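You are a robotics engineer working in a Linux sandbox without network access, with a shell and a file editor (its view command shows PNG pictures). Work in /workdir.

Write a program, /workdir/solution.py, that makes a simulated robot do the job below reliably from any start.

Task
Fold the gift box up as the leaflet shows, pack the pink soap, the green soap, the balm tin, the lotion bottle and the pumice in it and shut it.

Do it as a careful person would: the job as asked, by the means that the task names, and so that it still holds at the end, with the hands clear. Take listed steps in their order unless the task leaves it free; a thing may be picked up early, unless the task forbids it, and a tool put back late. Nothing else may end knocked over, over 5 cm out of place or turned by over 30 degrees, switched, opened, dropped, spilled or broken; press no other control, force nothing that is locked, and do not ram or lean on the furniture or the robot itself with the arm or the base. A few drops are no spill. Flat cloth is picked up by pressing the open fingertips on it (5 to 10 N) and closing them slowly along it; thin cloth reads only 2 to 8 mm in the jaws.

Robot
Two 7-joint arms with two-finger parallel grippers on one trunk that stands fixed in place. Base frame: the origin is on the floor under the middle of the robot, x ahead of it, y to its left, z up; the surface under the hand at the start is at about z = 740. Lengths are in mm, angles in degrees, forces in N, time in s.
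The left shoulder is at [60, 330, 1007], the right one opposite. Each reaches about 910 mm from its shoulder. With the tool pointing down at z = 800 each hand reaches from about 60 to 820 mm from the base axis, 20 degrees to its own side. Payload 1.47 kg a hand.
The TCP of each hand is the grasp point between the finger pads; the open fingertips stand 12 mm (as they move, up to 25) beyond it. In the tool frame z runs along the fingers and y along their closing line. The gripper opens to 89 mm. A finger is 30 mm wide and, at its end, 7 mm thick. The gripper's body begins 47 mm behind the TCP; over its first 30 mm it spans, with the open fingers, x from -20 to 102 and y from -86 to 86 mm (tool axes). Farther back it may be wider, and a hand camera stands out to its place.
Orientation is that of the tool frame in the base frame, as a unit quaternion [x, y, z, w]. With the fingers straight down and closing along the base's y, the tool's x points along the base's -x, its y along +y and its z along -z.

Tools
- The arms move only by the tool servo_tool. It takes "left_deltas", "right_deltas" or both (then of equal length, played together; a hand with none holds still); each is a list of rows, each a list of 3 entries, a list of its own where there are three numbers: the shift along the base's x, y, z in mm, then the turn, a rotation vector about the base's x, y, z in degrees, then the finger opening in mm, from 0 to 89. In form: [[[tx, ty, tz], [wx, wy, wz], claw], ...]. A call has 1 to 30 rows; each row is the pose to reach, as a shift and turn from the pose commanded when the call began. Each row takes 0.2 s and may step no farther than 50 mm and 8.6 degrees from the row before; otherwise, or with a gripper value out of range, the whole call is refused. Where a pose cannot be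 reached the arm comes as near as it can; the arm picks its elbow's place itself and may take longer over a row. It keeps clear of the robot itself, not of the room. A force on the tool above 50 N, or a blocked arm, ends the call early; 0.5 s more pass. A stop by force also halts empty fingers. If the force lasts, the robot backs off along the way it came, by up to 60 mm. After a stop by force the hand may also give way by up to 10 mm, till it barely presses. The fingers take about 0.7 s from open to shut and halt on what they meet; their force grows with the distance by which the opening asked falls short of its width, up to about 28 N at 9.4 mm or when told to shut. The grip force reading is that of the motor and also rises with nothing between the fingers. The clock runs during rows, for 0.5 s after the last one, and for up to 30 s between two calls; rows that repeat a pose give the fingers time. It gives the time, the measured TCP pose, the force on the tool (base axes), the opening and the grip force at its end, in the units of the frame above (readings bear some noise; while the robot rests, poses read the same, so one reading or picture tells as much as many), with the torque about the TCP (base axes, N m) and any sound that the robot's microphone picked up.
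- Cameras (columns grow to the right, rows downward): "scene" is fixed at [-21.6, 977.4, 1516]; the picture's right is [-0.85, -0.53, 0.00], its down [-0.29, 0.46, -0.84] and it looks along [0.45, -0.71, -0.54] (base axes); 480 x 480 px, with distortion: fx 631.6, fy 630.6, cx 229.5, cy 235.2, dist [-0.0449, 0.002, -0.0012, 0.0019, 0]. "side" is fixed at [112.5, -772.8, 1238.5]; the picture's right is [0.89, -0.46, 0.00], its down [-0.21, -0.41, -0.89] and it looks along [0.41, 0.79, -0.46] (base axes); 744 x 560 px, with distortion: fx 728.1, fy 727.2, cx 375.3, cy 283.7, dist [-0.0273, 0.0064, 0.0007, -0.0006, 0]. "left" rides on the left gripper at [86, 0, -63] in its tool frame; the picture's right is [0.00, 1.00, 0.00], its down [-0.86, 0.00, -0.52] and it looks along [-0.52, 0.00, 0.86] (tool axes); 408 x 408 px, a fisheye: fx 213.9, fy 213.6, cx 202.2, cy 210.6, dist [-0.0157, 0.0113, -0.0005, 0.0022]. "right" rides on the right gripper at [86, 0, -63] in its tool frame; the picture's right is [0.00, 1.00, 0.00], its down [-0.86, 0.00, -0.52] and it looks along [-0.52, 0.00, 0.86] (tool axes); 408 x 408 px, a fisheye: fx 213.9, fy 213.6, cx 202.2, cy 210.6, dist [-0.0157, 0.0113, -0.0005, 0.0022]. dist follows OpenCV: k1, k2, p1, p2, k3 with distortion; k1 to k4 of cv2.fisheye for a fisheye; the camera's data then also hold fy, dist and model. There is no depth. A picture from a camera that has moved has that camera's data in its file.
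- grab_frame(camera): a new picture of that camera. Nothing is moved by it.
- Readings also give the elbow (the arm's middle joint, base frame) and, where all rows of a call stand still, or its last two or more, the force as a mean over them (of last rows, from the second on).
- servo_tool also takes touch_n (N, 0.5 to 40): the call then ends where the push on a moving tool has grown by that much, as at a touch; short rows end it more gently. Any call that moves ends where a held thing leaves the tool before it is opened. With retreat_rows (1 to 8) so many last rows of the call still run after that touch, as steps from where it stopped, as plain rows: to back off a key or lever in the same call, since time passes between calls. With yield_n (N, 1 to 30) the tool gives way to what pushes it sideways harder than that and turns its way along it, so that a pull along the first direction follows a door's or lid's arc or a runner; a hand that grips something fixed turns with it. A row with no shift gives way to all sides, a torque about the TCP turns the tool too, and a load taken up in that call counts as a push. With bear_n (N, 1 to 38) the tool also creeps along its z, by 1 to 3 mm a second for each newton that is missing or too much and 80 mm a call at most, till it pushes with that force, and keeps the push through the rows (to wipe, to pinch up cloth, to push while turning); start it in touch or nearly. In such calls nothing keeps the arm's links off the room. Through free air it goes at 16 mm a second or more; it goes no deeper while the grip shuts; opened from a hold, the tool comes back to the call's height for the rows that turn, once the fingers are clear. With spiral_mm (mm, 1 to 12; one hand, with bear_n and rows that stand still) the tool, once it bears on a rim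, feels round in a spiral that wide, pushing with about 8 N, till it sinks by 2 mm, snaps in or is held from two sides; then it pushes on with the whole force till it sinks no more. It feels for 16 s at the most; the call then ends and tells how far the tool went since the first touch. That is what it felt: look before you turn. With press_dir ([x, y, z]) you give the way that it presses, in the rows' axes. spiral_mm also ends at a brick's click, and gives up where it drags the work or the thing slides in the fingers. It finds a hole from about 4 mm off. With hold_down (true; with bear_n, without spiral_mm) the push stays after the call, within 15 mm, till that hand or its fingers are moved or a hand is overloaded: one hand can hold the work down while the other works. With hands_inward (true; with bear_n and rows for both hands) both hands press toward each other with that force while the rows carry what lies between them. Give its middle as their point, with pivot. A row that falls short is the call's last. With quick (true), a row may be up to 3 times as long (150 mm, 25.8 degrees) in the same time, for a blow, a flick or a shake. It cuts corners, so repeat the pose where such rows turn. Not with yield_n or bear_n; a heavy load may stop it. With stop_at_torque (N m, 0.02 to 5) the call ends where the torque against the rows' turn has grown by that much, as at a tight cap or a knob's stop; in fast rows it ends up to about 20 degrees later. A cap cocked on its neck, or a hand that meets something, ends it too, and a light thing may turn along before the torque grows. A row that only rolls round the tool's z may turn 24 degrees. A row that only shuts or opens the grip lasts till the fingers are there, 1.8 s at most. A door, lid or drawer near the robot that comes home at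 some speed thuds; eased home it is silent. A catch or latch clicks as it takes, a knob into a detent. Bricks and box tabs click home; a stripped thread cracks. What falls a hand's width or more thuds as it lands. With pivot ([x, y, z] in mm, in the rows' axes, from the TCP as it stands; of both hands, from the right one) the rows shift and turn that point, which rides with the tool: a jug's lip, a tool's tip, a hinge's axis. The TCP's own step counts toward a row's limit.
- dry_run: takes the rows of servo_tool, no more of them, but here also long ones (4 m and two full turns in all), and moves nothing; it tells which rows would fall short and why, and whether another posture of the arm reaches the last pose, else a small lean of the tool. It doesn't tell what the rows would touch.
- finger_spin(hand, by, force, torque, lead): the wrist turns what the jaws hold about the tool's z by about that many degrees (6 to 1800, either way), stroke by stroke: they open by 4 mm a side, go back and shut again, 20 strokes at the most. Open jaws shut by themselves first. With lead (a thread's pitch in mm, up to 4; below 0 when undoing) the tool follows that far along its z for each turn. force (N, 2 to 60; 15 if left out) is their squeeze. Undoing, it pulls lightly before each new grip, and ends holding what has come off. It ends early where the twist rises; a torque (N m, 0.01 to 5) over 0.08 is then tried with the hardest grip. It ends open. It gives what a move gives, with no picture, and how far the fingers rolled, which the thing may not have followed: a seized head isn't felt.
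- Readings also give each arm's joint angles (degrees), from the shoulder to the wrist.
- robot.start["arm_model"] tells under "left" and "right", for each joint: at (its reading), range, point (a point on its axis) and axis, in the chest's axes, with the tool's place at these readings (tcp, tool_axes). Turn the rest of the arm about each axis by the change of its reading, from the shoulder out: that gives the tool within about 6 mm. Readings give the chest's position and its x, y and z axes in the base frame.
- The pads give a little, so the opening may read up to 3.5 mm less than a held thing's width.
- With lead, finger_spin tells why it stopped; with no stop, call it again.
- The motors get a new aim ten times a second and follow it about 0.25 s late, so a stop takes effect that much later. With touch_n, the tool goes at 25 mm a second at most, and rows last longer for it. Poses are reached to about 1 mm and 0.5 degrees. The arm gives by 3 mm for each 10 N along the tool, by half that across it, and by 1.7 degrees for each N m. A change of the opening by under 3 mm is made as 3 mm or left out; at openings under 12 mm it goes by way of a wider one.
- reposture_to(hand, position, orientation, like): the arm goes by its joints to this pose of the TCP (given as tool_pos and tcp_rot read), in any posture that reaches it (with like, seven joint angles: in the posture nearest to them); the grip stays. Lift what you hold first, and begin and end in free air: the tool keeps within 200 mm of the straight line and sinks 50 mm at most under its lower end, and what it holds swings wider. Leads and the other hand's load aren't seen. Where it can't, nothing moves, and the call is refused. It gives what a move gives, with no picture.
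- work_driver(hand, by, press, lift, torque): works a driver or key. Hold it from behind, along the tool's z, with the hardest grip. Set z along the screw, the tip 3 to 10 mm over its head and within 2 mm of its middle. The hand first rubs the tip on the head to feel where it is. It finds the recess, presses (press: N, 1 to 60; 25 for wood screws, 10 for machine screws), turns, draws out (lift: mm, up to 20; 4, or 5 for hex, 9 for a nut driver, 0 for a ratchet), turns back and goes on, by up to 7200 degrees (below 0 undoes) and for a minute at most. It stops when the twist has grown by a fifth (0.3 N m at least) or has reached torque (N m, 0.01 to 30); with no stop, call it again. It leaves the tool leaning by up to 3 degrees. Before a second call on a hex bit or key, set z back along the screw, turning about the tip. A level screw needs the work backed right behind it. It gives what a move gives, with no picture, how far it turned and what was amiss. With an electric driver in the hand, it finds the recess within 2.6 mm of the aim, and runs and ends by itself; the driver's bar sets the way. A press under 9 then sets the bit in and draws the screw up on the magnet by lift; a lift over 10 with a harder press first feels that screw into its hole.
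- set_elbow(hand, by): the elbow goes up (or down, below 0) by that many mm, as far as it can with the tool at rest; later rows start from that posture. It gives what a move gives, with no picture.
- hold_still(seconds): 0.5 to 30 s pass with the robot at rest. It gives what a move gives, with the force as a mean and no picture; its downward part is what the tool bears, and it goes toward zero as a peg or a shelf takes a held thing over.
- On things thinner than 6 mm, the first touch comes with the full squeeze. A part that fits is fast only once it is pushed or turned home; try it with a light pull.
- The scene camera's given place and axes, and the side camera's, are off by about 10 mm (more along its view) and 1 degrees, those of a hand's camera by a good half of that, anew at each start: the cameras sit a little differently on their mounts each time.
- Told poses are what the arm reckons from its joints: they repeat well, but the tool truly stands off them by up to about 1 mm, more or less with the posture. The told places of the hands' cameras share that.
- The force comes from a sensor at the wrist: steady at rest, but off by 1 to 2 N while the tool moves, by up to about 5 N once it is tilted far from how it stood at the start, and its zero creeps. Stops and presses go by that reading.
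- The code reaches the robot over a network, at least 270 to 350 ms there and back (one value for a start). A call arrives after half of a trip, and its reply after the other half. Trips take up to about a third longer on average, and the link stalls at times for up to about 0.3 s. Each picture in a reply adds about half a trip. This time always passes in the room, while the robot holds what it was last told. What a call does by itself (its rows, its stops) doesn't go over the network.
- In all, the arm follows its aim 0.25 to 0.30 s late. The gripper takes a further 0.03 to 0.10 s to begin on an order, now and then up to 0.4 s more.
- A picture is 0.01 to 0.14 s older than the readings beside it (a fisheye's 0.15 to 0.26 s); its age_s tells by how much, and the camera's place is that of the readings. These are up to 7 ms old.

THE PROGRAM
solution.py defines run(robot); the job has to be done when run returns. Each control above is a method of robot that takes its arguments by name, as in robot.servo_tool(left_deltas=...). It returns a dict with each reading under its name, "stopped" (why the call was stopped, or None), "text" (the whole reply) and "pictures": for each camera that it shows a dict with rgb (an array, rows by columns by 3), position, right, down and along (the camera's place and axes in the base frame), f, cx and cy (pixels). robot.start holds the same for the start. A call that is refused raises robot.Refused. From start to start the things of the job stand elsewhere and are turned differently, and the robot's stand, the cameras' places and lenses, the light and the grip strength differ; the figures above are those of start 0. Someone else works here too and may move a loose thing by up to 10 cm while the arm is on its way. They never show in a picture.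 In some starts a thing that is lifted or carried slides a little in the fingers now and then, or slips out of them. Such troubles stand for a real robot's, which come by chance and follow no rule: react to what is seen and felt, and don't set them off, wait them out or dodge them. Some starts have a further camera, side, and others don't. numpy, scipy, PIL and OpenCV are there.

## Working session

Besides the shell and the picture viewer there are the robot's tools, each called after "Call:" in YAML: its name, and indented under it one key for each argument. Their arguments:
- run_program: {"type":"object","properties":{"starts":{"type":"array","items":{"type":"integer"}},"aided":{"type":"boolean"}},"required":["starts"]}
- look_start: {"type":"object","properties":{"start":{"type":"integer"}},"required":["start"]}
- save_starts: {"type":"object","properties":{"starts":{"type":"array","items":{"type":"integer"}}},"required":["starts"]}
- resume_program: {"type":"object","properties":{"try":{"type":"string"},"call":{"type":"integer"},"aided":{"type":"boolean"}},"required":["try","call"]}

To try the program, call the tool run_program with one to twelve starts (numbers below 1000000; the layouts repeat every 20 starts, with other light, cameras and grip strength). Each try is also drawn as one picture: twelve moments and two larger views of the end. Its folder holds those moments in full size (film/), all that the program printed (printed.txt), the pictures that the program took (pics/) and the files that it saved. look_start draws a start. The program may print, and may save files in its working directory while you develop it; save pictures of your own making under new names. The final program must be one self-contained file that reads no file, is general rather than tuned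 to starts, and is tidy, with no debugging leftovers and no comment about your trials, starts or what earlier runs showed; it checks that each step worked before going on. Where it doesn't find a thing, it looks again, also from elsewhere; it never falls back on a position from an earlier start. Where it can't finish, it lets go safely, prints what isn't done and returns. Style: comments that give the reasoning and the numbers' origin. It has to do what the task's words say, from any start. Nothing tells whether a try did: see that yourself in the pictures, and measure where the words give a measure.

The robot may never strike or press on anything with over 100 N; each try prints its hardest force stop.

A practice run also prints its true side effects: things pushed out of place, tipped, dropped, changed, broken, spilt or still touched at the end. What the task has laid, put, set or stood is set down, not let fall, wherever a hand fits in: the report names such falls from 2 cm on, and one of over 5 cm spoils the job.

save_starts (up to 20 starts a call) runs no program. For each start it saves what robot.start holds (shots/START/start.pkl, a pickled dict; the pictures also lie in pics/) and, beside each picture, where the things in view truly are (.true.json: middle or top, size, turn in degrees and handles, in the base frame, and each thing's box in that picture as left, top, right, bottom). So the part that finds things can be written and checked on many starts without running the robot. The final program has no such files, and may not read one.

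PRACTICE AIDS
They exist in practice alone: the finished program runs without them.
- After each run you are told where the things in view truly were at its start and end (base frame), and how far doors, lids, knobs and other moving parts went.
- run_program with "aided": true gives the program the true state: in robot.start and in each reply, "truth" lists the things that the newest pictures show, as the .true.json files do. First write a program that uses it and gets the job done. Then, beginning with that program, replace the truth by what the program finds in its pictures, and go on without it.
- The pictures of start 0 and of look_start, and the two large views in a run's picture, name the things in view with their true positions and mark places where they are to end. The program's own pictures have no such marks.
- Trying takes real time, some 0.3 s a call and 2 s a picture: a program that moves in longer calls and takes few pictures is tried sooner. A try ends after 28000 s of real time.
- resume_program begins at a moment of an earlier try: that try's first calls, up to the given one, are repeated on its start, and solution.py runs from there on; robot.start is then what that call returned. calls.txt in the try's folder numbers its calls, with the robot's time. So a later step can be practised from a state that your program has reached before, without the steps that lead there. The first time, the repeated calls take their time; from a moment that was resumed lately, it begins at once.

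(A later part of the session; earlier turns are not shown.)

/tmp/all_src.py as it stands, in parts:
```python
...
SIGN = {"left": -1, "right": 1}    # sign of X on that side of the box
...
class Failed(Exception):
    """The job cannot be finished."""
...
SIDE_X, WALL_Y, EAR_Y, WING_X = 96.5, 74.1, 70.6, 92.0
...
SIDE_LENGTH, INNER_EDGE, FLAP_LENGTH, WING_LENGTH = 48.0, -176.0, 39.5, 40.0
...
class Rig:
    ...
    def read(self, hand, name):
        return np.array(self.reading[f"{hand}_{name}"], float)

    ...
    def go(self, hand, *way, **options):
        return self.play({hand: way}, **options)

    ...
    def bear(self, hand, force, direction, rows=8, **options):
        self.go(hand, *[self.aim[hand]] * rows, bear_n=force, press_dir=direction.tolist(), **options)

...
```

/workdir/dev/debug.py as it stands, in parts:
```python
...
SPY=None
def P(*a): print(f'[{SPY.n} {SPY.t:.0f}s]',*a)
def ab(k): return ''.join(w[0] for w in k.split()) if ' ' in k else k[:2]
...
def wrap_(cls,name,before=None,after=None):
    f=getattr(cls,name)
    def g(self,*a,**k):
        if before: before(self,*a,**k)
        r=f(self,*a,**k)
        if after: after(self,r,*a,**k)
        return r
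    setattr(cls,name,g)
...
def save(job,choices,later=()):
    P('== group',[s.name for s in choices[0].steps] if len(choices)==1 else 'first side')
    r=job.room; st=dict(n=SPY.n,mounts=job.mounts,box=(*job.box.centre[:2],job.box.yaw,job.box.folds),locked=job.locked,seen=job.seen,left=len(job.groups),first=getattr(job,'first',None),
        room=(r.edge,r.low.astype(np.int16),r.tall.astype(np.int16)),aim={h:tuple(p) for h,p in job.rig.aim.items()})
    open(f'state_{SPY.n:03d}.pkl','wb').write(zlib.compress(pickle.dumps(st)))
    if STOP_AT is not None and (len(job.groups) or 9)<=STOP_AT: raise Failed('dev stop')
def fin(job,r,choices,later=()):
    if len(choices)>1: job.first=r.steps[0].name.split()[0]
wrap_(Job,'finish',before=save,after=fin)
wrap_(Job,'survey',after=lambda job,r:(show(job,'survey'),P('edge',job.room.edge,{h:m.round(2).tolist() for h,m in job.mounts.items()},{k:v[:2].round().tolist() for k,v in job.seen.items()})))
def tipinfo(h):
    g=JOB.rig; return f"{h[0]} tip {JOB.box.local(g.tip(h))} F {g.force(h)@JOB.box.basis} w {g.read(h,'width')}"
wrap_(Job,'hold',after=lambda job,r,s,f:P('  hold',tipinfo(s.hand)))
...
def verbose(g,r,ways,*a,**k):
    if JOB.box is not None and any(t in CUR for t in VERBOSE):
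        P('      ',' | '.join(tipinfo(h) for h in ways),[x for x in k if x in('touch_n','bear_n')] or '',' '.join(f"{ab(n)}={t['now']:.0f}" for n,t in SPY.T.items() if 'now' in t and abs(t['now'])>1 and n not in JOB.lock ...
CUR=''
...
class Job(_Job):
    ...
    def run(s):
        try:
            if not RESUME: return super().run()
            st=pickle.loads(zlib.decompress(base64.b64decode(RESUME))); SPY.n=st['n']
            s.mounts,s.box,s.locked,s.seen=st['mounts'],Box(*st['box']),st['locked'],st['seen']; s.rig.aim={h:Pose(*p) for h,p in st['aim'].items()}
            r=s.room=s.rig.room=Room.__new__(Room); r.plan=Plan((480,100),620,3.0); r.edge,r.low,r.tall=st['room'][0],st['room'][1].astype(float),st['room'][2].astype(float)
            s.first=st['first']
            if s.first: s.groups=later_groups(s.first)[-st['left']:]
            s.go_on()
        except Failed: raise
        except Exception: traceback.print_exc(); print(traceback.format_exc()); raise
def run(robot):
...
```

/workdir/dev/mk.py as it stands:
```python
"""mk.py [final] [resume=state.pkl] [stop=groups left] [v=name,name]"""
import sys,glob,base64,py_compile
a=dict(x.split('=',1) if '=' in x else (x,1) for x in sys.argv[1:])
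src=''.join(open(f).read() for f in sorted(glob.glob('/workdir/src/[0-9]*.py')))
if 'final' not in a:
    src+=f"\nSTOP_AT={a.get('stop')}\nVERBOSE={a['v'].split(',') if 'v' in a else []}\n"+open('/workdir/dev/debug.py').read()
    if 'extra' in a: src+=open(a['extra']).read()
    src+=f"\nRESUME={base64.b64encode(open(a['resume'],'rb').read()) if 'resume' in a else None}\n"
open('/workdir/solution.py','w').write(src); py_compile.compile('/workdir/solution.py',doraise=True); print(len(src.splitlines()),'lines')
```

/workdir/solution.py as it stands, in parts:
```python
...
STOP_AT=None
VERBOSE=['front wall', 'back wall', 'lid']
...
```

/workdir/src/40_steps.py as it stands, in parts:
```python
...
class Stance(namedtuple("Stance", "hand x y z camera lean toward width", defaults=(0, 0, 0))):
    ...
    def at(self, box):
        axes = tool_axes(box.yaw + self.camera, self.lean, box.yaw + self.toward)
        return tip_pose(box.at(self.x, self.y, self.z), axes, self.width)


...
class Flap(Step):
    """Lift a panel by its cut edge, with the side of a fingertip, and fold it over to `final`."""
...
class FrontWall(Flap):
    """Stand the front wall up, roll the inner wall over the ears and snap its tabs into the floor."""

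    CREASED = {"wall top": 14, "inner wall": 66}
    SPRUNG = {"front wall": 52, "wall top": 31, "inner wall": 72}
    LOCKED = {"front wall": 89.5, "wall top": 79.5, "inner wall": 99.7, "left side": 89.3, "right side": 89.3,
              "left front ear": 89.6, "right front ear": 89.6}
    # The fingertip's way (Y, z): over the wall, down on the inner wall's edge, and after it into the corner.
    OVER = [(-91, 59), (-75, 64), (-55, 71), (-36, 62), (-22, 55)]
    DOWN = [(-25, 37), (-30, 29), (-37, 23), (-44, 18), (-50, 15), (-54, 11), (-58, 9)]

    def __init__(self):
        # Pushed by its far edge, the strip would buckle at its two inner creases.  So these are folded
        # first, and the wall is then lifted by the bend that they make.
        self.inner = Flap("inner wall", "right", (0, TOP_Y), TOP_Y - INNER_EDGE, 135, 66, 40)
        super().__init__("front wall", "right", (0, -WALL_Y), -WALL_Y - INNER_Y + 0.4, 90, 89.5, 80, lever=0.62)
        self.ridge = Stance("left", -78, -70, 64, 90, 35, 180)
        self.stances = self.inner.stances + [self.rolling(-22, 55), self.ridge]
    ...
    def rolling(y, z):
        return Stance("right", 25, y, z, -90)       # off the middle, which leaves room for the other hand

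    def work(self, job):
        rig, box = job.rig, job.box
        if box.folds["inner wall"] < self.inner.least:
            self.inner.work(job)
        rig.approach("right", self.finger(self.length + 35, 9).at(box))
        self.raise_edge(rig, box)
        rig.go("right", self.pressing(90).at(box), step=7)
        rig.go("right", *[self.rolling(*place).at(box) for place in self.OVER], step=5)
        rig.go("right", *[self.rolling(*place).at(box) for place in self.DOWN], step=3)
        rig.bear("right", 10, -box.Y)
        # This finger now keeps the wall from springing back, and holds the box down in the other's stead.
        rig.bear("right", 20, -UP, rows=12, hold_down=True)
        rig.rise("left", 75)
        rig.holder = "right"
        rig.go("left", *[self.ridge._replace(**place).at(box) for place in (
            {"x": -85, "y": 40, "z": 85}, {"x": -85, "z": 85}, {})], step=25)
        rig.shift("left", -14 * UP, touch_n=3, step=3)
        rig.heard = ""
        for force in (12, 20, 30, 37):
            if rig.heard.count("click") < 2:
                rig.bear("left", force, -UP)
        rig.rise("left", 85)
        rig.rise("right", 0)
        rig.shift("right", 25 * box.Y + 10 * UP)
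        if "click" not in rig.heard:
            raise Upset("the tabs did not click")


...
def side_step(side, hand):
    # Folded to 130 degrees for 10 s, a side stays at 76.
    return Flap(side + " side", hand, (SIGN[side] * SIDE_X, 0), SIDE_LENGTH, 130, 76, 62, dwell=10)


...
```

```bash
cd /workdir; grep -h "trying again\|== group\|see2" runs/045_start[123]/printed.txt | cut -c1-170 | awk '/front wall/{c++} {print}' | grep -v "stopped in row" | head -70
```

```text
[30 66s] == group first side
[57 129s]   see2 469/469 box [416.4 179.1] -68.4 err [0.4 1.3] -0.4 ls=80/76
[57 129s] == group ['right side', 'right front ear', 'right back ear']
[97 216s]   see2 502/505 box [415.2 180.3] -68.1 err [0.1 1.2] -0.1 ls=79/76 rs=80/72 rfe=80/83 rbe=80/80
[97 216s] == group ['left front ear', 'left back ear']
[110 246s]   see2 543/550 box [453.5 279.2] -64.1 err [0.  0.5] -0.1 ls=79/76 rs=79/72 rfe=80/83 rbe=80/80
[134 299s]   see2 526/539 box [453.4 278.4] -64.1 err [1.1 1. ] -0.1 ls=78/73 lfe=81/82 lbe=80/78 rs=79/72 rfe=81/83 rbe=80/80
[134 299s] == group ['front wall']
[184 410s]   see2 503/600 box [456.6 281.9] -65.0 err [0.4 0.5] 0.0 fw=52/52 wt=31/62 iw=72/6 ls=75/77 lfe=81/82 lbe=80/78 rs=76/76 rfe=81/83 rbe=80/80
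trying again: the tabs did not click
[225 508s]   see2 536/575 box [455. 283.] -65.5 err [0.4 0.9] 0.5 fw=87/90 wt=79/70 iw=100/108 ls=90/88 lfe=90/90 lbe=80/78 rs=90/88 rfe=90/90 rbe=80/80
trying again: the tabs did not click
[267 615s]   see2 350/575 box [449.4 283.4] -65.7 err [  0.2 -10.7] 0.3 fw=51/13 wt=31/49 iw=72/54 ls=89/77 lfe=90/77 lbe=80/77 rs=91/76 rfe=90/79 rbe=80/80
trying again: the box is not under the holding finger as planned
[286 666s]   see2 339/573 box [447.  283.9] -65.8 err [  0.5 -11.2] 0.2 fw=46/14 wt=30/49 iw=72/54 ls=88/77 lfe=90/77 lbe=80/77 rs=90/76 rfe=89/79 rbe=80/80
trying again: the box is not under the holding finger as planned
[305 716s]   see2 349/580 box [446.  284.3] -65.8 err [  0.2 -11. ] 0.2 fw=46/14 wt=30/49 iw=72/54 ls=87/77 lfe=90/77 lbe=80/77 rs=88/76 rfe=89/79 rbe=80/80
trying again: the box is not under the holding finger as planned
[324 766s]   see2 352/577 box [443.7 284.5] -65.7 err [  0.8 -11.7] 0.3 fw=46/14 wt=30/49 iw=72/54 ls=86/77 lfe=90/76 lbe=80/77 rs=87/76 rfe=89/79 rbe=80/80
[29 61s] == group first side
[60 139s]   see2 489/491 box [432.1 157.8] -115.3 err [0.1 0.2] -0.3 ls=79/76
[60 139s] == group ['right side', 'right front ear', 'right back ear']
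[73 176s]   see2 528/530 box [473.5 158.7] -75.2 err [0.4 0.4] -0.2 ls=79/76
[114 265s]   see2 537/543 box [472.1 160.6] -74.9 err [0.4 0. ] 0.1 ls=78/76 rs=79/70 rfe=80/82 rbe=80/79
[114 265s] == group ['left front ear', 'left back ear']
[138 313s]   see2 523/528 box [471.2 159.4] -74.8 err [0.6 0. ] 0.2 ls=78/73 lfe=81/81 lbe=80/79 rs=78/70 rfe=80/82 rbe=80/79
[138 313s] == group ['front wall']
[187 422s]   see2 497/591 box [476.3 161.1] -75.0 err [-0.   0.3] -0.0 fw=54/52 wt=32/55 iw=72/16 ls=74/76 lfe=81/81 lbe=81/79 rs=75/75 rfe=80/82 rbe=81/79
[216 496s]   see2 495/582 box [477.3 161. ] -75.0 err [0.4 1.2] -0.0 fw=55/53 wt=32/55 iw=72/16 ls=74/76 lfe=81/81 lbe=81/79 rs=76/75 rfe=80/82 rbe=81/79
[245 569s]   see2 498/590 box [478.3 161. ] -75.0 err [0.  0.3] -0.0 fw=55/53 wt=32/55 iw=72/17 ls=74/76 lfe=80/81 lbe=81/79 rs=77/75 rfe=80/82 rbe=81/79
[274 643s]   see2 500/591 box [479.4 161. ] -75.0 err [0.3 1.4] -0.0 fw=55/53 wt=32/55 iw=72/17 ls=74/76 lfe=80/81 lbe=81/79 rs=77/75 rfe=80/82 rbe=81/79
[303 715s]   see2 492/582 box [480.3 161.1] -75.0 err [0.2 1.3] 0.0 fw=55/54 wt=32/55 iw=72/17 ls=74/76 lfe=80/81 lbe=81/79 rs=77/75 rfe=80/82 rbe=81/79
[332 789s]   see2 503/593 box [481.1 161.2] -75.1 err [0.1 1.1] -0.1 fw=55/54 wt=32/55 iw=72/18 ls=74/76 lfe=80/81 lbe=81/79 rs=78/75 rfe=80/82 rbe=81/79
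[30 66s] == group first side
[58 129s]   see2 510/513 box [478.4 240.3] -56.7 err [-0.5 -0.3] 0.3 ls=72/75
[58 129s] == group ['right side', 'right front ear', 'right back ear']
[71 160s]   see2 513/513 box [431.  239.4] -85.9 err [ 0.5 -1. ] 0.1 ls=73/75
[111 245s]   see2 526/527 box [430.4 241.4] -85.2 err [ 0.6 -0.6] -0.2 ls=73/75 rs=79/71 rfe=80/81 rbe=80/79
[111 245s] == group ['left front ear', 'left back ear']
[135 294s]   see2 503/510 box [430.2 240. ] -85.1 err [ 0.9 -0.9] -0.1 ls=74/72 lfe=81/83 lbe=80/78 rs=78/71 rfe=80/81 rbe=80/79
[135 294s] == group ['front wall']
[148 321s]   see2 522/539 box [451.4 239.5] -64.0 err [ 0.2 -0.8] -0.0 ls=74/76 lfe=82/83 lbe=80/78 rs=78/71 rfe=80/81 rbe=80/79
[197 423s]   see2 495/592 box [456.3 243. ] -64.7 err [0.2 0.3] 0.3 fw=52/52 wt=31/61 iw=72/7 ls=74/76 lfe=82/83 lbe=80/78 rs=76/75 rfe=80/82 rbe=80/79
trying again: the tabs did not click
[240 524s]   see2 568/591 box [451.5 241.1] -65.3 err [0.1 0.5] -0.3 fw=53/53 wt=32/57 iw=72/50 ls=75/80 lfe=82/85 lbe=80/78 rs=76/80 rfe=80/84 rbe=80/79
[271 601s]   see2 572/592 box [450.9 240.6] -65.4 err [ 0.3 -0.3] -0.4 fw=52/52 wt=33/57 iw=73/51 ls=77/78 lfe=82/88 lbe=80/78 rs=79/79 rfe=80/87 rbe=80/79
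[302 676s]   see2 571/590 box [450.2 240.3] -65.4 err [-0.2  0.3] -0.4 fw=53/52 wt=33/57 iw=73/51 ls=77/79 lfe=82/87 lbe=80/78 rs=80/79 rfe=80/86 rbe=80/79
[333 752s]   see2 570/591 box [450.1 239.5] -65.5 err [ 0.5 -0.1] -0.5 fw=53/52 wt=33/57 iw=73/51 ls=77/79 lfe=82/87 lbe=80/78 rs=81/79 rfe=80/87 rbe=80/79
[364 828s]   see2 570/592 box [450.1 238.6] -65.5 err [ 0.4 -0.1] -0.5 fw=53/52 wt=33/57 iw=73/51 ls=77/79 lfe=81/87 lbe=80/78 rs=82/79 rfe=80/87 rbe=80/78
```

View /workdir/runs/045_start3/film.png

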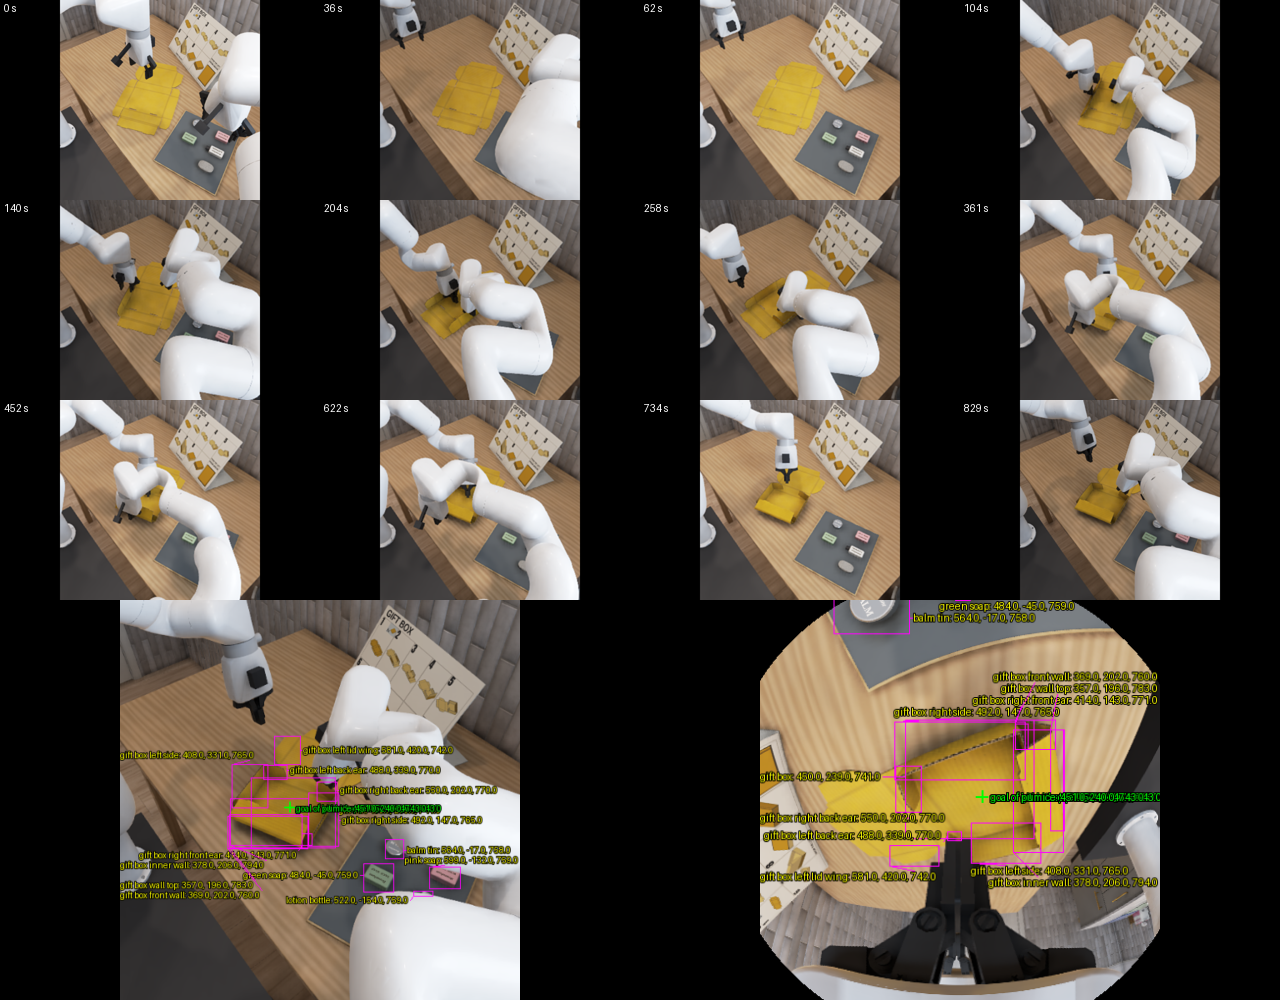

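```bash
cd /workdir; python3 - <<'E'
p='dev/debug.py'; s=open(p).read()
s=s.replace("def P(*a): print(f'[{SPY.n} {SPY.t:.0f}s]',*a)","""_print=print
def print(*a):
    with open('log.txt','a') as f: _print(*a,file=f)
    if str(a[0]).startswith(('trying','not done','Traceback')): _print(f'[{SPY.n}]',*[str(x)[:600 if 'Traceback' in str(x) else 70] for x in a])
def P(*a): print(f'[{SPY.n} {SPY.t:.0f}s]',*a)""")
s=s.replace("""    P('== group',[s.name for s in choices[0].steps] if len(choices)==1 else 'first side')
    r=job.room;""","""    P('== group',[s.name for s in choices[0].steps] if len(choices)==1 else 'first side')
    dump(job)
    if STOP_AT is not None and (len(job.groups) or 9)<=STOP_AT: raise Failed('dev stop')
def dump(job,*a):
    r=job.room;""")
s=s.replace("""    open(f'state_{SPY.n:03d}.pkl','wb').write(zlib.compress(pickle.dumps(st)))
    if STOP_AT is not None and (len(job.groups) or 9)<=STOP_AT: raise Failed('dev stop')
""","""    open(f'state_{SPY.n:03d}.pkl','wb').write(zlib.compress(pickle.dumps(st)))
def co(job,group):
    global TRIES
    dump(job); P('  carry_out'); TRIES[group.steps[0].name]=TRIES.get(group.steps[0].name,0)+1
    if TRIES[group.steps[0].name]>MAX_TRIES: raise Failed('dev: tries')
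TRIES={}
wrap_(Job,'carry_out',before=co)
""")
s=s.replace("except Exception: traceback.print_exc(); print(traceback.format_exc()); raise","except Exception: print(traceback.format_exc()[-900:].join(['Traceback ',''])); raise")
s=s.replace("any(t in CUR for t in VERBOSE)","any(t in CUR or t=='all' for t in VERBOSE) and CUR!='inspect'")
open(p,'w').write(s)
p='dev/mk.py'; s=open(p).read()
s=s.replace('''f"\\nSTOP_AT={a.get('stop')}\\n''','''f"\\nMAX_TRIES={a.get('tries',9)}\\nSTOP_AT={a.get('stop')}\\n''')
open(p,'w').write(s)
p='src/40_steps.py'; s=open(p).read()
s=s.replace("""    # Folded to 130 degrees for 10 s, a side stays at 76.
    return Flap(side + " side", hand, (SIGN[side] * SIDE_X, 0), SIDE_LENGTH, 130, 76, 62, dwell=10)""","""    # Folded to 153 degrees for 10 s, a side stays upright.  Leaning out, it would lift its ears above the wall.
    return Flap(side + " side", hand, (SIGN[side] * SIDE_X, 0), SIDE_LENGTH, 153, 89, 78, dwell=10)""")
s=s.replace("DOWN = [(-25, 37), (-30, 29), (-37, 23), (-44, 18), (-50, 15), (-54, 11), (-58, 9)]","DOWN = [(-22, 42), (-27, 31), (-31, 20), (-35, 10), (-40, 5), (-54, 4.5)]")
s=s.replace("""        rig.go("right", *[self.rolling(*place).at(box) for place in self.OVER], step=5)
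        rig.go("right", *[self.rolling(*place).at(box) for place in self.DOWN], step=3)
        rig.bear("right", 10, -box.Y)""","""        for place in self.OVER: rig.go("right", self.rolling(*place).at(box), step=5)
        for place in self.DOWN: rig.go("right", self.rolling(*place).at(box), step=3)
        rig.bear("right", 17, -box.Y)""")
open(p,'w').write(s)
E
python3 dev/mk.py v=all stop=5 tries=2
```

```text
1521 lines
```

Call:
run_program:
  starts: [0,2]
  aided: true

```text
start 0: the program ran to its end; ended at 628 s after 301 calls; force stops 1, the hardest at 50 N; side effects: none; picture: runs/046_start0/film.png
truly, at the start (base frame, mm): gift box middle [453.0, 130.0, 741.0], turned -54.0 degrees; pink soap middle [478.0, -309.0, 759.0], turned -30.0 degrees; gift box inside top [454.0, 131.0, 743.0], turned -54.0 degrees; green soap middle [622.0, -300.0, 759.0], turned -30.0 degrees; balm tin middle [579.0, -373.0, 758.0], turned -30.0 degrees; lotion bottle middle [522.0, -242.0, 759.0], turned -30.0 degrees; pumice middle [566.0, -176.0, 759.0], turned -30.0 degrees; gift box right side middle [525.0, 33.0, 741.0], turned to 0.0 degrees (shut 90.0, open 0.0); gift box front wall middle [374.0, 72.0, 741.0], turned to -0.0 degrees (shut 90.0, open 0.0); gift box right front ear middle [444.0, -26.0, 741.0], turned to -0.0 degrees (shut 90.0, open 0.0); gift box wall top middle [352.0, 55.0, 741.0], turned to -0.0 degrees (shut 90.0, open 0.0); gift box inner wall middle [330.0, 39.0, 741.0], turned to -0.0 degrees (shut 90.0, open 0.0); gift box back wall middle [532.0, 188.0, 741.0], turned to -0.0 degrees (shut 90.0, open 0.0); gift box right back ear middle [603.0, 91.0, 741.0], turned to 0.0 degrees (shut 90.0, open 0.0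); gift box left side middle [381.0, 227.0, 741.0], turned to 0.0 degrees (shut 90.0, open 0.0); gift box left front ear middle [301.0, 168.0, 741.0], turned to -0.0 degrees (shut 90.0, open 0.0)
truly, at the end (base frame, mm): gift box middle [497.0, 240.0, 742.0], turned -66.0 degrees; pink soap middle [478.0, -309.0, 759.0], turned -30.0 degrees; gift box inside top [499.0, 241.0, 743.0], turned -66.0 degrees; green soap middle [622.0, -300.0, 759.0], turned -30.0 degrees; balm tin middle [579.0, -373.0, 758.0], turned -30.0 degrees; lotion bottle middle [522.0, -242.0, 759.0], turned -30.0 degrees; pumice middle [566.0, -176.0, 759.0], turned -30.0 degrees; gift box right side middle [538.0, 149.0, 766.0], turned to 82.4 degrees (shut 90.0, open 0.0); gift box left back ear middle [538.0, 334.0, 765.0], turned to 81.0 degrees (shut 90.0, open 0.0); gift box right front ear middle [448.0, 135.0, 768.0], turned to 53.7 degrees (shut 90.0, open 0.0); gift box left side middle [458.0, 328.0, 766.0], turned to 90.4 degrees (shut 90.0, open 0.0); gift box right back ear middle [595.0, 204.0, 769.0], turned to 81.2 degrees (shut 90.0, open 0.0); gift box inner wall middle [392.0, 193.0, 781.0], turned to 38.7 degrees (shut 90.0, open 0.0); gift box left lid wing middle [630.0, 420.0, 742.0], turned to 0.0 degrees (shut 90.0, open 0.0); gift box back wall middle [587.0, 280.0, 742.0], turned to -0.2 degrees (shut 90.0, open 0.0); gift box front wall middle [408.0, 200.0, 747.0], turned to 12.7 degrees (shut 90.0, open 0.0)
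truly, parts that move: gift box right side turns from 90 (shut) to 0 (open) degrees: 0 at the start, 0 to 144.5 on the way, 82.4 at the end; gift box front wall turns from 90 (shut) to 0 (open) degrees: -0 at the start, -0 to 90.5 on the way, 12.7 at the end; gift box right front ear turns from 90 (shut) to 0 (open) degrees: -0 at the start, -23.4 to 99.2 on the way, 53.7 at the end; gift box wall top turns from 90 (shut) to 0 (open) degrees: -0 at the start, -0 to 120.3 on the way, 57.2 at the end; gift box inner wall turns from 90 (shut) to 0 (open) degrees: -0 at the start, -0 to 77 on the way, 38.7 at the end; gift box back wall turns from 90 (shut) to 0 (open) degrees: -0 at the start, -0.2 to 0.6 on the way, -0.2 at the end; gift box right back ear turns from 90 (shut) to 0 (open) degrees: 0 at the start, -23.4 to 156.9 on the way, 81.2 at the end; gift box left side turns from 90 (shut) to 0 (open) degrees: 0 at the start, 0 to 151.1 on the way, 90.4 at the end
[48] trying again: stopped in row 3 (right hand): the force on the tool passed its limit 
[109] trying again: a pose was out of reach
[244] trying again: the tabs did not click
[292] trying again: the tabs did not click
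[301] not done: dev: tries

start 2: the program ran to its end; ended at 583 s after 255 calls; force stops 0; side effects: none; picture: runs/046_start2/film.png
truly, at the start (base frame, mm): gift box middle [433.0, 160.0, 741.0], turned -115.0 degrees; pink soap middle [545.0, -208.0, 759.0], turned 173.0 degrees; gift box inside top [435.0, 159.0, 743.0], turned -115.0 degrees; green soap middle [416.0, -273.0, 759.0], turned 173.0 degrees; balm tin middle [426.0, -188.0, 758.0], turned 173.0 degrees; lotion bottle middle [530.0, -287.0, 759.0], turned 173.0 degrees; pumice middle [515.0, -365.0, 759.0], turned 173.0 degrees; gift box fittings board middle [464.0, -289.0, 744.0], turned 173.0 degrees; gift box back wall middle [522.0, 118.0, 741.0], turned to -0.0 degrees (shut 90.0, open 0.0); gift box right back ear middle [471.0, 9.0, 741.0], turned to 0.0 degrees (shut 90.0, open 0.0); gift box lid middle [606.0, 79.0, 741.0], turned to 0.0 degrees (shut 90.0, open 0.0); gift box right lid wing middle [562.0, -22.0, 741.0], turned to 0.0 degrees (shut 90.0, open 0.0); gift box right side middle [382.0, 51.0, 741.0], turned to 0.0 degrees (shut 90.0, open 0.0); gift box left back ear middle [573.0, 228.0, 741.0], turned to 0.0 degrees (shut 90.0, open 0.0); gift box left lid wing middle [656.0, 177.0, 741.0], turned to 0.0 degrees (shut 90.0, open 0.0); gift box left side middle [484.0, 269.0, 741.0], turned to 0.0 degrees (shut 90.0, open 0.0)
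truly, at the end (base frame, mm): gift box middle [462.0, 159.0, 742.0], turned -76.0 degrees; pink soap middle [545.0, -208.0, 759.0], turned 173.0 degrees; gift box inside top [463.0, 160.0, 743.0], turned -76.0 degrees; green soap middle [416.0, -273.0, 759.0], turned 173.0 degrees; balm tin middle [426.0, -188.0, 758.0], turned 173.0 degrees; lotion bottle middle [530.0, -287.0, 759.0], turned 173.0 degrees; pumice middle [515.0, -365.0, 759.0], turned 173.0 degrees; gift box right side middle [486.0, 64.0, 766.0], turned to 86.0 degrees (shut 90.0, open 0.0); gift box left back ear middle [517.0, 247.0, 767.0], turned to 80.4 degrees (shut 90.0, open 0.0); gift box left side middle [438.0, 254.0, 766.0], turned to 86.9 degrees (shut 90.0, open 0.0); gift box right back ear middle [551.0, 108.0, 767.0], turned to 83.3 degrees (shut 90.0, open 0.0); gift box right front ear middle [405.0, 73.0, 767.0], turned to 78.4 degrees (shut 90.0, open 0.0); gift box left front ear middle [372.0, 208.0, 767.0], turned to 82.3 degrees (shut 90.0, open 0.0); gift box left lid wing middle [623.0, 314.0, 742.0], turned to 0.0 degrees (shut 90.0, open 0.0); gift box back wall middle [557.0, 184.0, 742.0], turned to -0.3 degrees (shut 90.0, open 0.0); gift box inner wall middle [350.0, 131.0, 780.0], turned to 46.2 degrees (shut 90.0, open 0.0)
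truly, parts that move: gift box back wall turns from 90 (shut) to 0 (open) degrees: -0 at the start, -0.3 to 0.5 on the way, -0.3 at the end; gift box right back ear turns from 90 (shut) to 0 (open) degrees: 0 at the start, -26.2 to 154.6 on the way, 83.3 at the end; gift box lid turns from 90 (shut) to 0 (open) degrees: 0 at the start, -0.1 to 0.2 on the way, 0.2 at the end; gift box right lid wing turns from 90 (shut) to 0 (open) degrees: 0 at the start, 0 to 0.1 on the way, 0.1 at the end; gift box right side turns from 90 (shut) to 0 (open) degrees: 0 at the start, 0 to 145.5 on the way, 86 at the end; gift box left back ear turns from 90 (shut) to 0 (open) degrees: 0 at the start, -26 to 155.6 on the way, 80.4 at the end; gift box left lid wing turns from 90 (shut) to 0 (open) degrees: 0 at the start, 0 to 0 on the way, 0 at the end; gift box left side turns from 90 (shut) to 0 (open) degrees: 0 at the start, 0 to 145.5 on the way, 86.9 at the end
[194] trying again: the tabs did not click
[245] trying again: the tabs did not click
[255] not done: dev: tries
```

```bash
cd /workdir; ls runs/046_start2; L=runs/046_start2/log.txt; sed -n '/step left side/,/see2/p' $L | cut -c1-170 | head -24;  sed -n '/step inner wall/,/see2/p' $L | cut -c1-200 | sed 's/w 0.0//; s/[lr]be=[0-9]*//g' | head -60
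```

```text
calls.txt
film
film.png
log.txt
pics
printed.txt
solution.py
state_029.pkl
state_060.pkl
state_073.pkl
state_113.pkl
state_137.pkl
state_206.pkl
state_255.pkl
[37 87s]   step left side left
[38 90s]        l tip [-166.3   -0.1    8.6] F [ 0.  -0.1  0.3] w 0.0  
[39 92s]        l tip [-166.1    0.2    0.9] F [-0.  -0.1  0.2] w 0.0 ['touch_n'] 
[40 94s]        l tip [-160.1    0.2    0.8] F [-5.9 -0.2  0.8] w 0.0  
[41 95s]        l tip [-160.1    0.1    1.2] F [-10.3   0.9   0.2] w 0.0  
[42 97s]        l tip [-159.6    0.3    4.3] F [-10.6  -0.3  -0.9] w 0.0  ls=4
[43 98s]        l tip [-158.6    0.3    9.2] F [-12.    0.6  -1.2] w 0.0  ls=10
[44 100s]        l tip [-157.3    0.4   15.5] F [-11.2   0.8  -1. ] w 0.0  ls=18
[45 101s]        l tip [-153.1    0.2   25.8] F [-11.5  -0.7   1.4] w 0.0  ls=31
[46 103s]        l tip [-144.     0.2   36.9] F [-9.5 -2.1  4.7] w 0.0  ls=48
[47 106s]        l tip [-86.6   0.4  23.2] F [-7.6 -5.5 13.3] w 0.0  lbe=-12 ls=141 lfe=-12
[49 120s]        l tip [-166.9    0.1   34.2] F [ 0.3 -0.1  0.1] w 0.0  lbe=-12 ls=86 lfe=-12
[56 134s]   parked right
[56 134s]   jump right
[60 142s]   see2 453/499 box [432.6 157.7] -115.3 err [ 0.5 -0.2] -0.3 ls=87/86
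[145 347s]   step inner wall right
[146 350s]        r tip [   0.8 -198.3    8.4] F [ 0.1 -0.4 -0.7]    rs=82  ls=81 lfe=82 rfe=82
[147 352s]        r tip [   0.5 -199.3    1.1] F [ 0.1 -0.2 -0.5]  ['touch_n']  rs=82  ls=81 lfe=82 rfe=82
[148 354s]        r tip [   0.1 -190.5    1.2] F [ 1.7 -7.4  3.4]    rs=82  ls=81 lfe=82 rfe=82
[149 356s]        r tip [  -0.1 -190.4    1.2] F [  3.3 -12.    5. ]    rs=82  ls=81 lfe=82 rfe=82
[150 357s]        r tip [  -0.4 -189.8    1. ] F [  3.5 -14.8   5.8]    rs=82  ls=81 lfe=82 rfe=82
[151 358s]        r tip [  -0.5 -189.5    2.2] F [  0.4 -12.1  -0.7]    rs=82  ls=81 lfe=82 rfe=82
[152 360s]        r tip [  -0.5 -188.6    8.2] F [  0.5 -12.   -0.5]    rs=82  ls=81 fw=3 wt=2 lfe=82 iw=1 rfe=82
[153 361s]        r tip [  -0.7 -187.    15.5] F [  1.5 -13.6   0.1]    rs=82  ls=81 fw=4 wt=5 lfe=82 iw=4 rfe=82
[154 363s]        r tip [  -1.1 -183.    27.1] F [  1.  -14.3   2.1]    rs=82  ls=81 fw=5 wt=11 lfe=82 iw=10 rfe=82
[155 364s]        r tip [  -1.1 -171.2   39.9] F [ 0.7 -9.4  3. ]    rs=82  ls=81 wt=30 lfe=82 iw=19 rfe=82
[156 368s]        r tip [  -0.1 -110.9   29.8] F [-0.1 -4.1  1.2]    rs=82  ls=81 fw=6 wt=108 lfe=84 iw=31 rfe=84
[157 371s]        r tip [   0.3 -197.2   39.2] F [ 0.1 -0.2 -0.8]    rs=82  ls=81 fw=1 wt=55 lfe=84 iw=16 rfe=84
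[158 372s]        r tip [   0.1 -179.3    8.9] F [-0.2 -0.3 -0.9]    rs=82  ls=81 fw=1 wt=55 lfe=84 iw=16 rfe=83
[159 374s]        r tip [   0.3 -150.6    8.7] F [-0.1 -0.8 -1.2]    rs=82  ls=81 fw=1 wt=58 lfe=82 iw=16 rfe=83
[160 376s]        r tip [   0.3 -150.6    1.1] F [ 0.2 -0.1 -0.6]  ['touch_n']  rs=82  ls=81 fw=1 wt=58 lfe=82 iw=16 rfe=83
[161 378s]        r tip [  -0.5 -141.4    1. ] F [-0.1 -2.4  1.5]    rs=82  ls=81 fw=1 wt=68 lfe=82 iw=18 rfe=83
[162 379s]        r tip [   0.  -138.1    1. ] F [ 1.  -5.4  2.5]    rs=82  ls=81 fw=1 wt=72 lfe=82 iw=18 rfe=83
[163 380s]        r tip [  -0.1 -137.8    1. ] F [  2.7 -10.2   4.2]    rs=82  ls=81 fw=1 wt=74 lfe=82 iw=18 rfe=83
[164 382s]        r tip [  -0.3 -137.1    1.3] F [  3.2 -12.6   4.8]    rs=82  ls=81 wt=80 lfe=82 iw=17 rfe=83
[165 383s]        r tip [  -0.4 -136.5    1.3] F [  4.1 -13.9   5.5]    rs=82  ls=81 wt=84 lfe=82 iw=17 rfe=83
[166 385s]        r tip [  -0.7 -136.     2.6] F [  1.7 -12.9   0.2]    rs=82  ls=81 fw=2 wt=85 lfe=82 iw=16 rfe=83
[167 386s]        r tip [  -0.4 -135.     8.2] F [ -0.8 -11.4  -0.7]    rs=82  ls=81 fw=9 wt=80 lfe=82 iw=16 rfe=83
[168 388s]        r tip [  -0.5 -132.7   16. ] F [  1.2 -12.4  -0.7]    rs=82  ls=81 fw=18 wt=73 lfe=82 iw=16 rfe=83
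[169 389s]        r tip [  -0.4 -126.7   27.8] F [  1.  -10.7   2. ]    rs=82  ls=81 fw=34 wt=64 lfe=82 iw=16 rfe=83
[170 391s]        r tip [  -0.6 -114.4   40.2] F [-0.7 -6.2  1.3]    rs=82  ls=81 fw=55 wt=56 lfe=82 iw=16 rfe=83
[171 392s]        r tip [ -0.2 -92.   35.6] F [-0.5 -3.4 -0.6]    rs=82  ls=81 fw=84 wt=53 lfe=91 iw=16 rfe=89
[172 394s]        r tip [ 24.6 -91.3  59.4] F [-0.3 -1.5 -0.1]    rs=82  ls=81 fw=72 wt=56 lfe=86 iw=16 rfe=86
[173 396s]        r tip [ 25.  -74.3  64.4] F [ 0.5 -1.1 -0.1]    rs=82  ls=81 fw=70 wt=68 lfe=85 iw=17 rfe=85
[174 398s]        r tip [ 25.5 -54.8  71.4] F [ 0.6 -0.5 -0.2]    rs=81  ls=81 fw=62 wt=73 lfe=85 iw=19 rfe=83
[175 400s]        r tip [ 24.9 -35.9  62.7] F [ 0.3 -0.8  0.8]    rs=82  ls=82 fw=72 wt=76 lfe=85 iw=20 rfe=97
[176 402s]        r tip [ 25.1 -22.1  55.8] F [ 0.6 -1.3  1. ]    rs=85  ls=85 fw=81 wt=76 lfe=85 iw=20 rfe=109
[177 404s]        r tip [ 24.9 -22.   44.4] F [ 1.2 -0.6  4.5]    rs=92  ls=92 fw=81 wt=87 lfe=85 iw=26 rfe=97
[178 406s]        r tip [ 25.  -22.4  40.9] F [ 2.8  3.3 13.4]    rs=92  ls=92 fw=82 wt=81 lfe=85 iw=38 rfe=96
[179 407s]        r tip [ 24.7 -27.3  26.6] F [-1.5  1.9  2.9]    rs=92  ls=92 fw=86 wt=58 lfe=89 iw=85 rfe=92
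[180 409s]        r tip [ 24.8 -34.4  10.9] F [-0.2  1.6  0.7]    rs=89  ls=92 fw=88 wt=87 lfe=90 iw=75 rfe=90
[181 411s]        r tip [ 25.  -35.2   9.7] F [0.3 6.4 5.5]    rs=89  ls=92 fw=89 wt=88 lfe=90 iw=75 rfe=90
[182 413s]        r tip [ 26.  -43.2  11. ] F [-1.5 15.7  4.7]    rs=89  ls=92 fw=89 wt=84 lfe=90 iw=82 rfe=90
[183 415s]        r tip [ 25.9 -44.4  11. ] F [-1.8 16.   5.3]  ['bear_n']  rs=89  ls=92 fw=89 wt=82 lfe=90 iw=84 rfe=90
[184 419s]        r tip [ 26.5 -44.    3.9] F [ 3.8 12.4 20.1]  ['bear_n']  rs=89  ls=92 fw=89 wt=81 lfe=90 iw=85 rfe=90
[185 420s]        l tip [-3.8 43.  60.8] F [-0.1 -0.6 -0.2]    rs=89  ls=92 fw=89 wt=81 lfe=90 iw=85 rfe=90
[186 423s]        l tip [-78.7 -70.   63.4] F [ 0.5 -0.8  0. ]    rs=89  ls=89 fw=89 wt=81 lfe=90 iw=85 rfe=90
[187 425s]        l tip [-78.6 -69.7  55.3] F [ 0.3 -0.5  1. ]  ['touch_n']  rs=89  ls=89 fw=89 wt=81 lfe=90 iw=85 rfe=90
[188 428s]        l tip [-78.6 -69.8  53.2] F [-1.3 -4.  13. ]  ['bear_n']  rs=89  ls=89 fw=89 wt=81 lfe=90 iw=85 rfe=90
[189 430s]        l tip [-78.6 -69.6  53. ] F [-2.  -5.8 19.8]  ['bear_n']  rs=89  ls=89 fw=89 wt=81 lfe=90 iw=85 rfe=90
[190 433s]        l tip [-78.7 -69.5  52.9] F [-3.  -8.3 29.6]  ['bear_n']  rs=89  ls=89 fw=89 wt=82 lfe=90 iw=85 rfe=90
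[191 436s]        l tip [-78.7 -69.4  52.8] F [ -3.6 -10.2  36.3]  ['bear_n']  rs=89  ls=89 fw=89 wt=82 lfe=90 iw=84 rfe=90
[192 437s]        l tip [-78.9 -70.1  73.4] F [ 0.4 -0.7 -0.4]    rs=89  ls=89 fw=89 wt=81 lfe=90 iw=85 rfe=90
[193 438s]        r tip [ 24.5 -52.7   4. ] F [0.7 3.7 8.6]    rs=89  ls=89 fw=89 wt=81 lfe=90 iw=85 rfe=90
[194 440s]        r tip [ 25.1 -30.4   6.9] F [ 0.7  0.  -1.1]    rs=87  ls=87 fw=51 wt=56 lfe=85 iw=49 rfe=85
trying again: the tabs did not click
[194 440s]   at upset l tip [-79.  -69.8  73.3] F [ 0.5 -0.8 -0.2]  | r tip [ 25.1 -30.4   6.9] F [ 0.7  0.  -1.1] w 0.0
[197 446s]   parked left
[197 446s]   jump left
[202 460s]   parked right
[202 460s]   jump right
[206 472s]   see2 557/577 box [457.4 158.5] -76.3 err [-0.2  1.4] -0.3 fw=54/51 wt=32/56 iw=72/49 ls=85/87 lfe=81/85 /80 rs=85/87 rfe=80/85 /83
```

```bash
cd /workdir; L=runs/046_start0/log.txt; sed -n '/first side/,/front wall/p' $L | cut -c1-190 | sed 's/w 0.0//' | head -110
```

```text
[30 64s] == group first side
[30 64s]   carry_out
[32 72s]        r tip [30.   0.  61.7] F [ 0.7 -0.6  0.6]   
[33 74s]        r tip [30.2  0.3 16.8] F [ 0.9 -0.7  0.3]  ['touch_n'] 
[34 76s]        r tip [30.5  0.2  8.5] F [ 0.5 -0.5  0.8]  ['touch_n'] 
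[35 79s]        r tip [30.3  2.2  7.6] F [ 0.1 -2.6 27.5]  ['bear_n'] 
[35 79s]   hold r tip [30.3  2.2  7.6] F [ 0.1 -2.6 27.5] 
[36 82s]        l tip [-167.    -0.2  114.7] F [-0.1  0.1  0.2]   
[37 82s]        l tip [-166.9   -0.6  114.8] F [0.1 0.1 0.1]   
[38 82s]   see1 217/221 box [454.2 130.9] -53.7 err [ 1.  -0.5] -0.7 
[38 82s]   step left side left
[39 85s]        l tip [-166.6   -0.6    9.1] F [ 0.2 -0.1  0.1]   
[40 87s]        l tip [-167.    -0.9    0.6] F [0.1 0.1 0. ]  ['touch_n'] 
[41 89s]        l tip [-160.     0.8    0.7] F [-12.1   0.2   8.2]   
[42 90s]        l tip [-159.8    0.7    0.7] F [-15.9   1.2   9.4]   
[43 92s]        l tip [-159.2    0.     1.1] F [-10.9   2.4  -0.2]   
[44 93s]        l tip [-158.4   -0.4    6.2] F [-11.3   1.7  -1. ]   ls=6
[45 94s]        l tip [-157.    -0.2   11.9] F [-11.   -0.1  -1.7]   ls=13
[46 96s]        l tip [-153.2   -0.3   22.2] F [-13.4   0.    1.4]   ls=26
[47 97s]        l tip [-145.7   -0.1   33.6] F [-14.4  -2.8   7.5]   ls=43
   ~[48] stopped in row 3 (right hand): the force on the tool passed its limit at 50 N (the readings are from after the stop); the commanded pose is now the me []
trying again: stopped in row 3 (right hand): the force on the tool passed its limit at 50 N (the readings are from after the stop); the commanded pose is now the measured one
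[48 98s]   at upset l tip [-141.9    1.    34.7] F [ 0.2 -0.4 -0.3]  | r tip [33.8  0.3  7.9] F [ 1.3 -0.6  1.1] w 0.0
[56 108s]   see2 479/485 box [457.6 126.1] -53.1 err [ 0.5 -0.8] -0.1 ls=24/26
[56 108s]   carry_out
[60 119s]   hold r tip [29.6  1.9  7.4] F [ 1.3 -3.2 27.3] 
[63 123s]   see1 209/212 box [459.8 126.9] -53.2 err [ 1.4 -0. ] -0.2 ls=25/26
[63 123s]   step left side left
[64 125s]        l tip [-167.1    0.7   13.8] F [ 0.4 -0.   0.2]   ls=26
[65 128s]        l tip [-156.1    0.7   13.5] F [-11.2   1.4   4.7]   ls=26
[66 129s]        l tip [-156.     0.7   13.6] F [-13.1   1.5   5.1]   ls=26
[67 130s]        l tip [-153.9    0.6   17.3] F [-11.7   0.2   5.5]   ls=31
[68 132s]        l tip [-143.3    0.7   27.2] F [-6.8 -0.1  4.2]   ls=51
[69 135s]        l tip [-87.    0.8  21.6] F [-15.3  -3.1  17.6]   ls=144 lfe=-19 lbe=-19
[71 149s]        l tip [-167.     0.9   33.9] F [ 0.1 -0.4 -0.1]   ls=90 lfe=-24 lbe=-24
[79 161s]   see2 474/534 box [457.7 125.1] -53.1 err [ 0.6 -0.8] -0.1 ls=90/90
[79 161s] == group ['right side', 'right front ear', 'right back ear']
[79 161s]   spare 12
[79 161s]   carry_out
[83 172s]   hold l tip [-30.3  -0.4   8.1] F [-1.2 -2.4 29.6] 
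[86 175s]   see1 186/190 box [456.9 125.6] -53.1 err [-1.  -1.9] -0.1 ls=90/90
[86 175s]   step right side right
[87 178s]        r tip [167.2   0.4   9.8] F [0.8 0.4 0.3]   ls=90 lfe=-24 lbe=-24
[88 180s]        r tip [167.6  -0.2   0.4] F [1.1 0.4 0.3]  ['touch_n'] ls=90 lfe=-24 lbe=-24
[89 182s]        r tip [159.7   0.9   0.1] F [ 5.7 -0.4  2.2]   ls=90 lfe=-24 lbe=-24
[90 183s]        r tip [159.6   0.9   0.2] F [9.6 1.1 1.2]   ls=90 lfe=-24 lbe=-24
[91 184s]        r tip [159.6   0.8   0.2] F [11.7  0.6  1.4]   ls=90 lfe=-24 lbe=-24
[92 186s]        r tip [159.5   0.7   2.4] F [11.5  1.7 -0.7]   rs=3 ls=90 lfe=-24 lbe=-24
[93 187s]        r tip [158.9   0.8   7.2] F [12.   1.6 -1.5]   rs=8 ls=90 lfe=-24 lbe=-24
[94 189s]        r tip [157.4   0.8  12.9] F [12.8  0.6 -1.5]   rs=16 ls=90 lfe=-24 lbe=-24
[95 190s]        r tip [153.1   0.9  24.2] F [11.6  0.5  1.4]   rs=30 ls=90 lfe=-24 lbe=-24
[96 192s]        r tip [143.6   1.   36.3] F [11.2 -2.1  5.5]   rs=49 ls=90 lfe=-24 lbe=-24
[97 195s]        r tip [84.9  1.3 24.5] F [ 7.5 -5.  11.5]   rs=140 rfe=-10 rbe=-10 ls=90 lfe=-24 lbe=-24
[99 209s]        r tip [166.3   0.2  33.8] F [0.9 0.2 0.1]   rs=86 rfe=-10 rbe=-10 ls=90 lfe=-24 lbe=-24
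[100 211s]        r tip [ 141.4 -102.9  114.2] F [0.7 0.1 0.2]   rs=86 rfe=-10 rbe=-10 ls=90 lfe=-24 lbe=-24
[101 212s]        r tip [ 141.3 -102.5  114.1] F [0.6 0.2 0.1]   rs=86 rfe=-10 rbe=-10 ls=90 lfe=-24 lbe=-24
[102 212s]   see1 165/201 box [456.4 126.4] -53.0 err [-0.5 -1.7] 0.0 ls=89/90 rs=89/86
[102 212s]   step right front ear right
[103 215s]        r tip [ 141.3 -102.8   13.3] F [0.2 0.1 0.1]   rs=86 rfe=-10 rbe=-10 ls=90 lfe=-24 lbe=-24
[104 219s]        r tip [ 65.6 -49.8  13.4] F [  0.6 -13.7   6. ]   rs=94 rfe=94 rbe=-10 ls=90 lfe=-24 lbe=-24
[105 222s]        r tip [  82.7 -103.5   13.1] F [0.8 0.1 0.3]   rs=86 rfe=50 rbe=-10 ls=90 lfe=-24 lbe=-24
[106 225s]        r tip [141.5 106.4 114.5] F [ 1.1 -0.1 -0.1]   rs=86 rfe=50 rbe=-10 ls=90 lfe=-24 lbe=-24
[107 226s]        r tip [141.3 106.4 114.8] F [ 0.7 -0.3 -0.5]   rs=86 rfe=50 rbe=-10 ls=90 lfe=-24 lbe=-24
[108 226s]   see1 189/207 box [472.1 138.5] -40.9 err [-1.  -1.6] 0.1 ls=90/90 rs=89/86 rfe=76/50
[108 226s]   step right back ear right
   ~[109]  ['right hand out of reach, approached as far as the arm can: row 1 (row 1: the arm is stretched; short by 9.0 mm and 2.0 degrees)']
trying again: a pose was out of reach
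[109 228s]   at upset l tip [-30.9  -7.4   8. ] F [-0.4  6.4 28.3]  | r tip [150.9  73.  114.2] F [ 0.6 -0.1 -0.2] w 0.0
[112 234s]   parked left
[118 243s]   see2 453/533 box [468.4 136.9] -41.0 err [-0.4 -0.4] -0.0 ls=91/89 rs=88/86 rfe=72/50
[118 243s]   spare -30
[121 264s]    grip 0 l tip [-95.6   0.   22.5] F [ 0.3 -0.2 -0.2] w 2.9
[123 270s]    grip 34 l tip [-86.4  52.1  22.5] F [ 0.  -0.4 -0.2] w 33.9
[131 280s]   see2 454/548 box [464.2 138.2] -74.6 err [ 0.8 -0.1] 0.4 ls=91/89 rs=88/86 rfe=72/50
[131 280s]   carry_out
[135 290s]   hold l tip [-29.6   1.2   7.9] F [-0.4 -3.1 28.8] 
[138 293s]   see1 184/202 box [463.4 138.2] -74.5 err [ 0.6 -0.8] 0.5 ls=91/89 rs=88/86 rfe=72/50
[138 293s]   step right back ear right
[139 296s]        r tip [141.3 105.7  14.7] F [0.5 0.3 0.1]   rs=86 rfe=50 rbe=-10 ls=89 lfe=-24 lbe=-24
[140 300s]        r tip [68.2 46.7 14.4] F [0.4 0.5 0. ]   rs=82 rfe=50 rbe=157 ls=89 lfe=-24 lbe=-24
[141 303s]        r tip [ 83.7 106.5  13.9] F [0.7 0.6 0.1]   rs=81 rfe=50 rbe=82 ls=89 lfe=-24 lbe=-24
[149 314s]   see2 474/551 box [462.6 138.7] -74.5 err [ 1.2 -0.7] 0.5 ls=91/89 rs=88/81 rfe=72/50 rbe=88/82
[149 314s] == group ['left front ear', 'left back ear']
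[149 314s]   spare 27
[149 314s]   carry_out
[153 325s]   hold r tip [29.   1.7  7.5] F [ 0.4 -1.6 23.1] 
[156 329s]   see1 165/209 box [463.5 138.9] -74.8 err [ 1.9 -1.1] 0.2 ls=91/89 rs=87/81 rfe=72/50 rbe=88/82
[156 329s]   step left front ear left
[157 332s]        l tip [-141.9 -102.8   14. ] F [ 0.2 -0.1 -0.2]   rs=81 rfe=50 rbe=82 ls=89 lfe=-24 lbe=-24
[158 337s]        l tip [-69.8 -44.5  14.2] F [ 1.2 -0.   0.3]   rs=81 rfe=50 rbe=82 ls=85 lfe=156 lbe=-24
[159 339s]        l tip [ -83.8 -104.8   14. ] F [ 0.2  0.  -0.2]   rs=81 rfe=50 rbe=82 ls=84 lfe=84 lbe=-24
[160 342s]        l tip [-143.1  105.5  115.4] F [0.4 0.1 0. ]   rs=81 rfe=50 rbe=82 ls=84 lfe=84 lbe=-24
[161 343s]        l tip [-142.7  105.1  115. ] F [ 0.2 -0.1 -0.2]   rs=81 rfe=50 rbe=82 ls=84 lfe=84 lbe=-24
[162 343s]   see1 198/228 box [464.  140.3] -74.7 err [ 0.6 -0.2] 0.3 ls=91/84 lfe=76/84 rs=87/81 rfe=72/50 rbe=88/82
[162 343s]   step left back ear left
[163 346s]        l tip [-142.4  104.8   13.5] F [ 0.3 -0.1 -0.2]   rs=81 rfe=50 rbe=82 ls=84 lfe=84 lbe=-24
[164 350s]        l tip [-69.1  46.9  14.1] F [ 0.8  0.6 -0.1]   rs=81 rfe=50 rbe=82 ls=85 lfe=84 lbe=157
[165 352s]        l tip [-83.6 106.1  14.1] F [ 0.4 -0.  -0.3]   rs=81 rfe=50 rbe=82 ls=84 lfe=84 lbe=81
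[173 362s]   see2 513/543 box [462.2 137.8] -74.6 err [ 1.  -1.1] 0.4 ls=90/84 lfe=81/84 lbe=80/81 rs=87/81 rfe=71/50 rbe=88/82
[173 362s] == group ['front wall']
```

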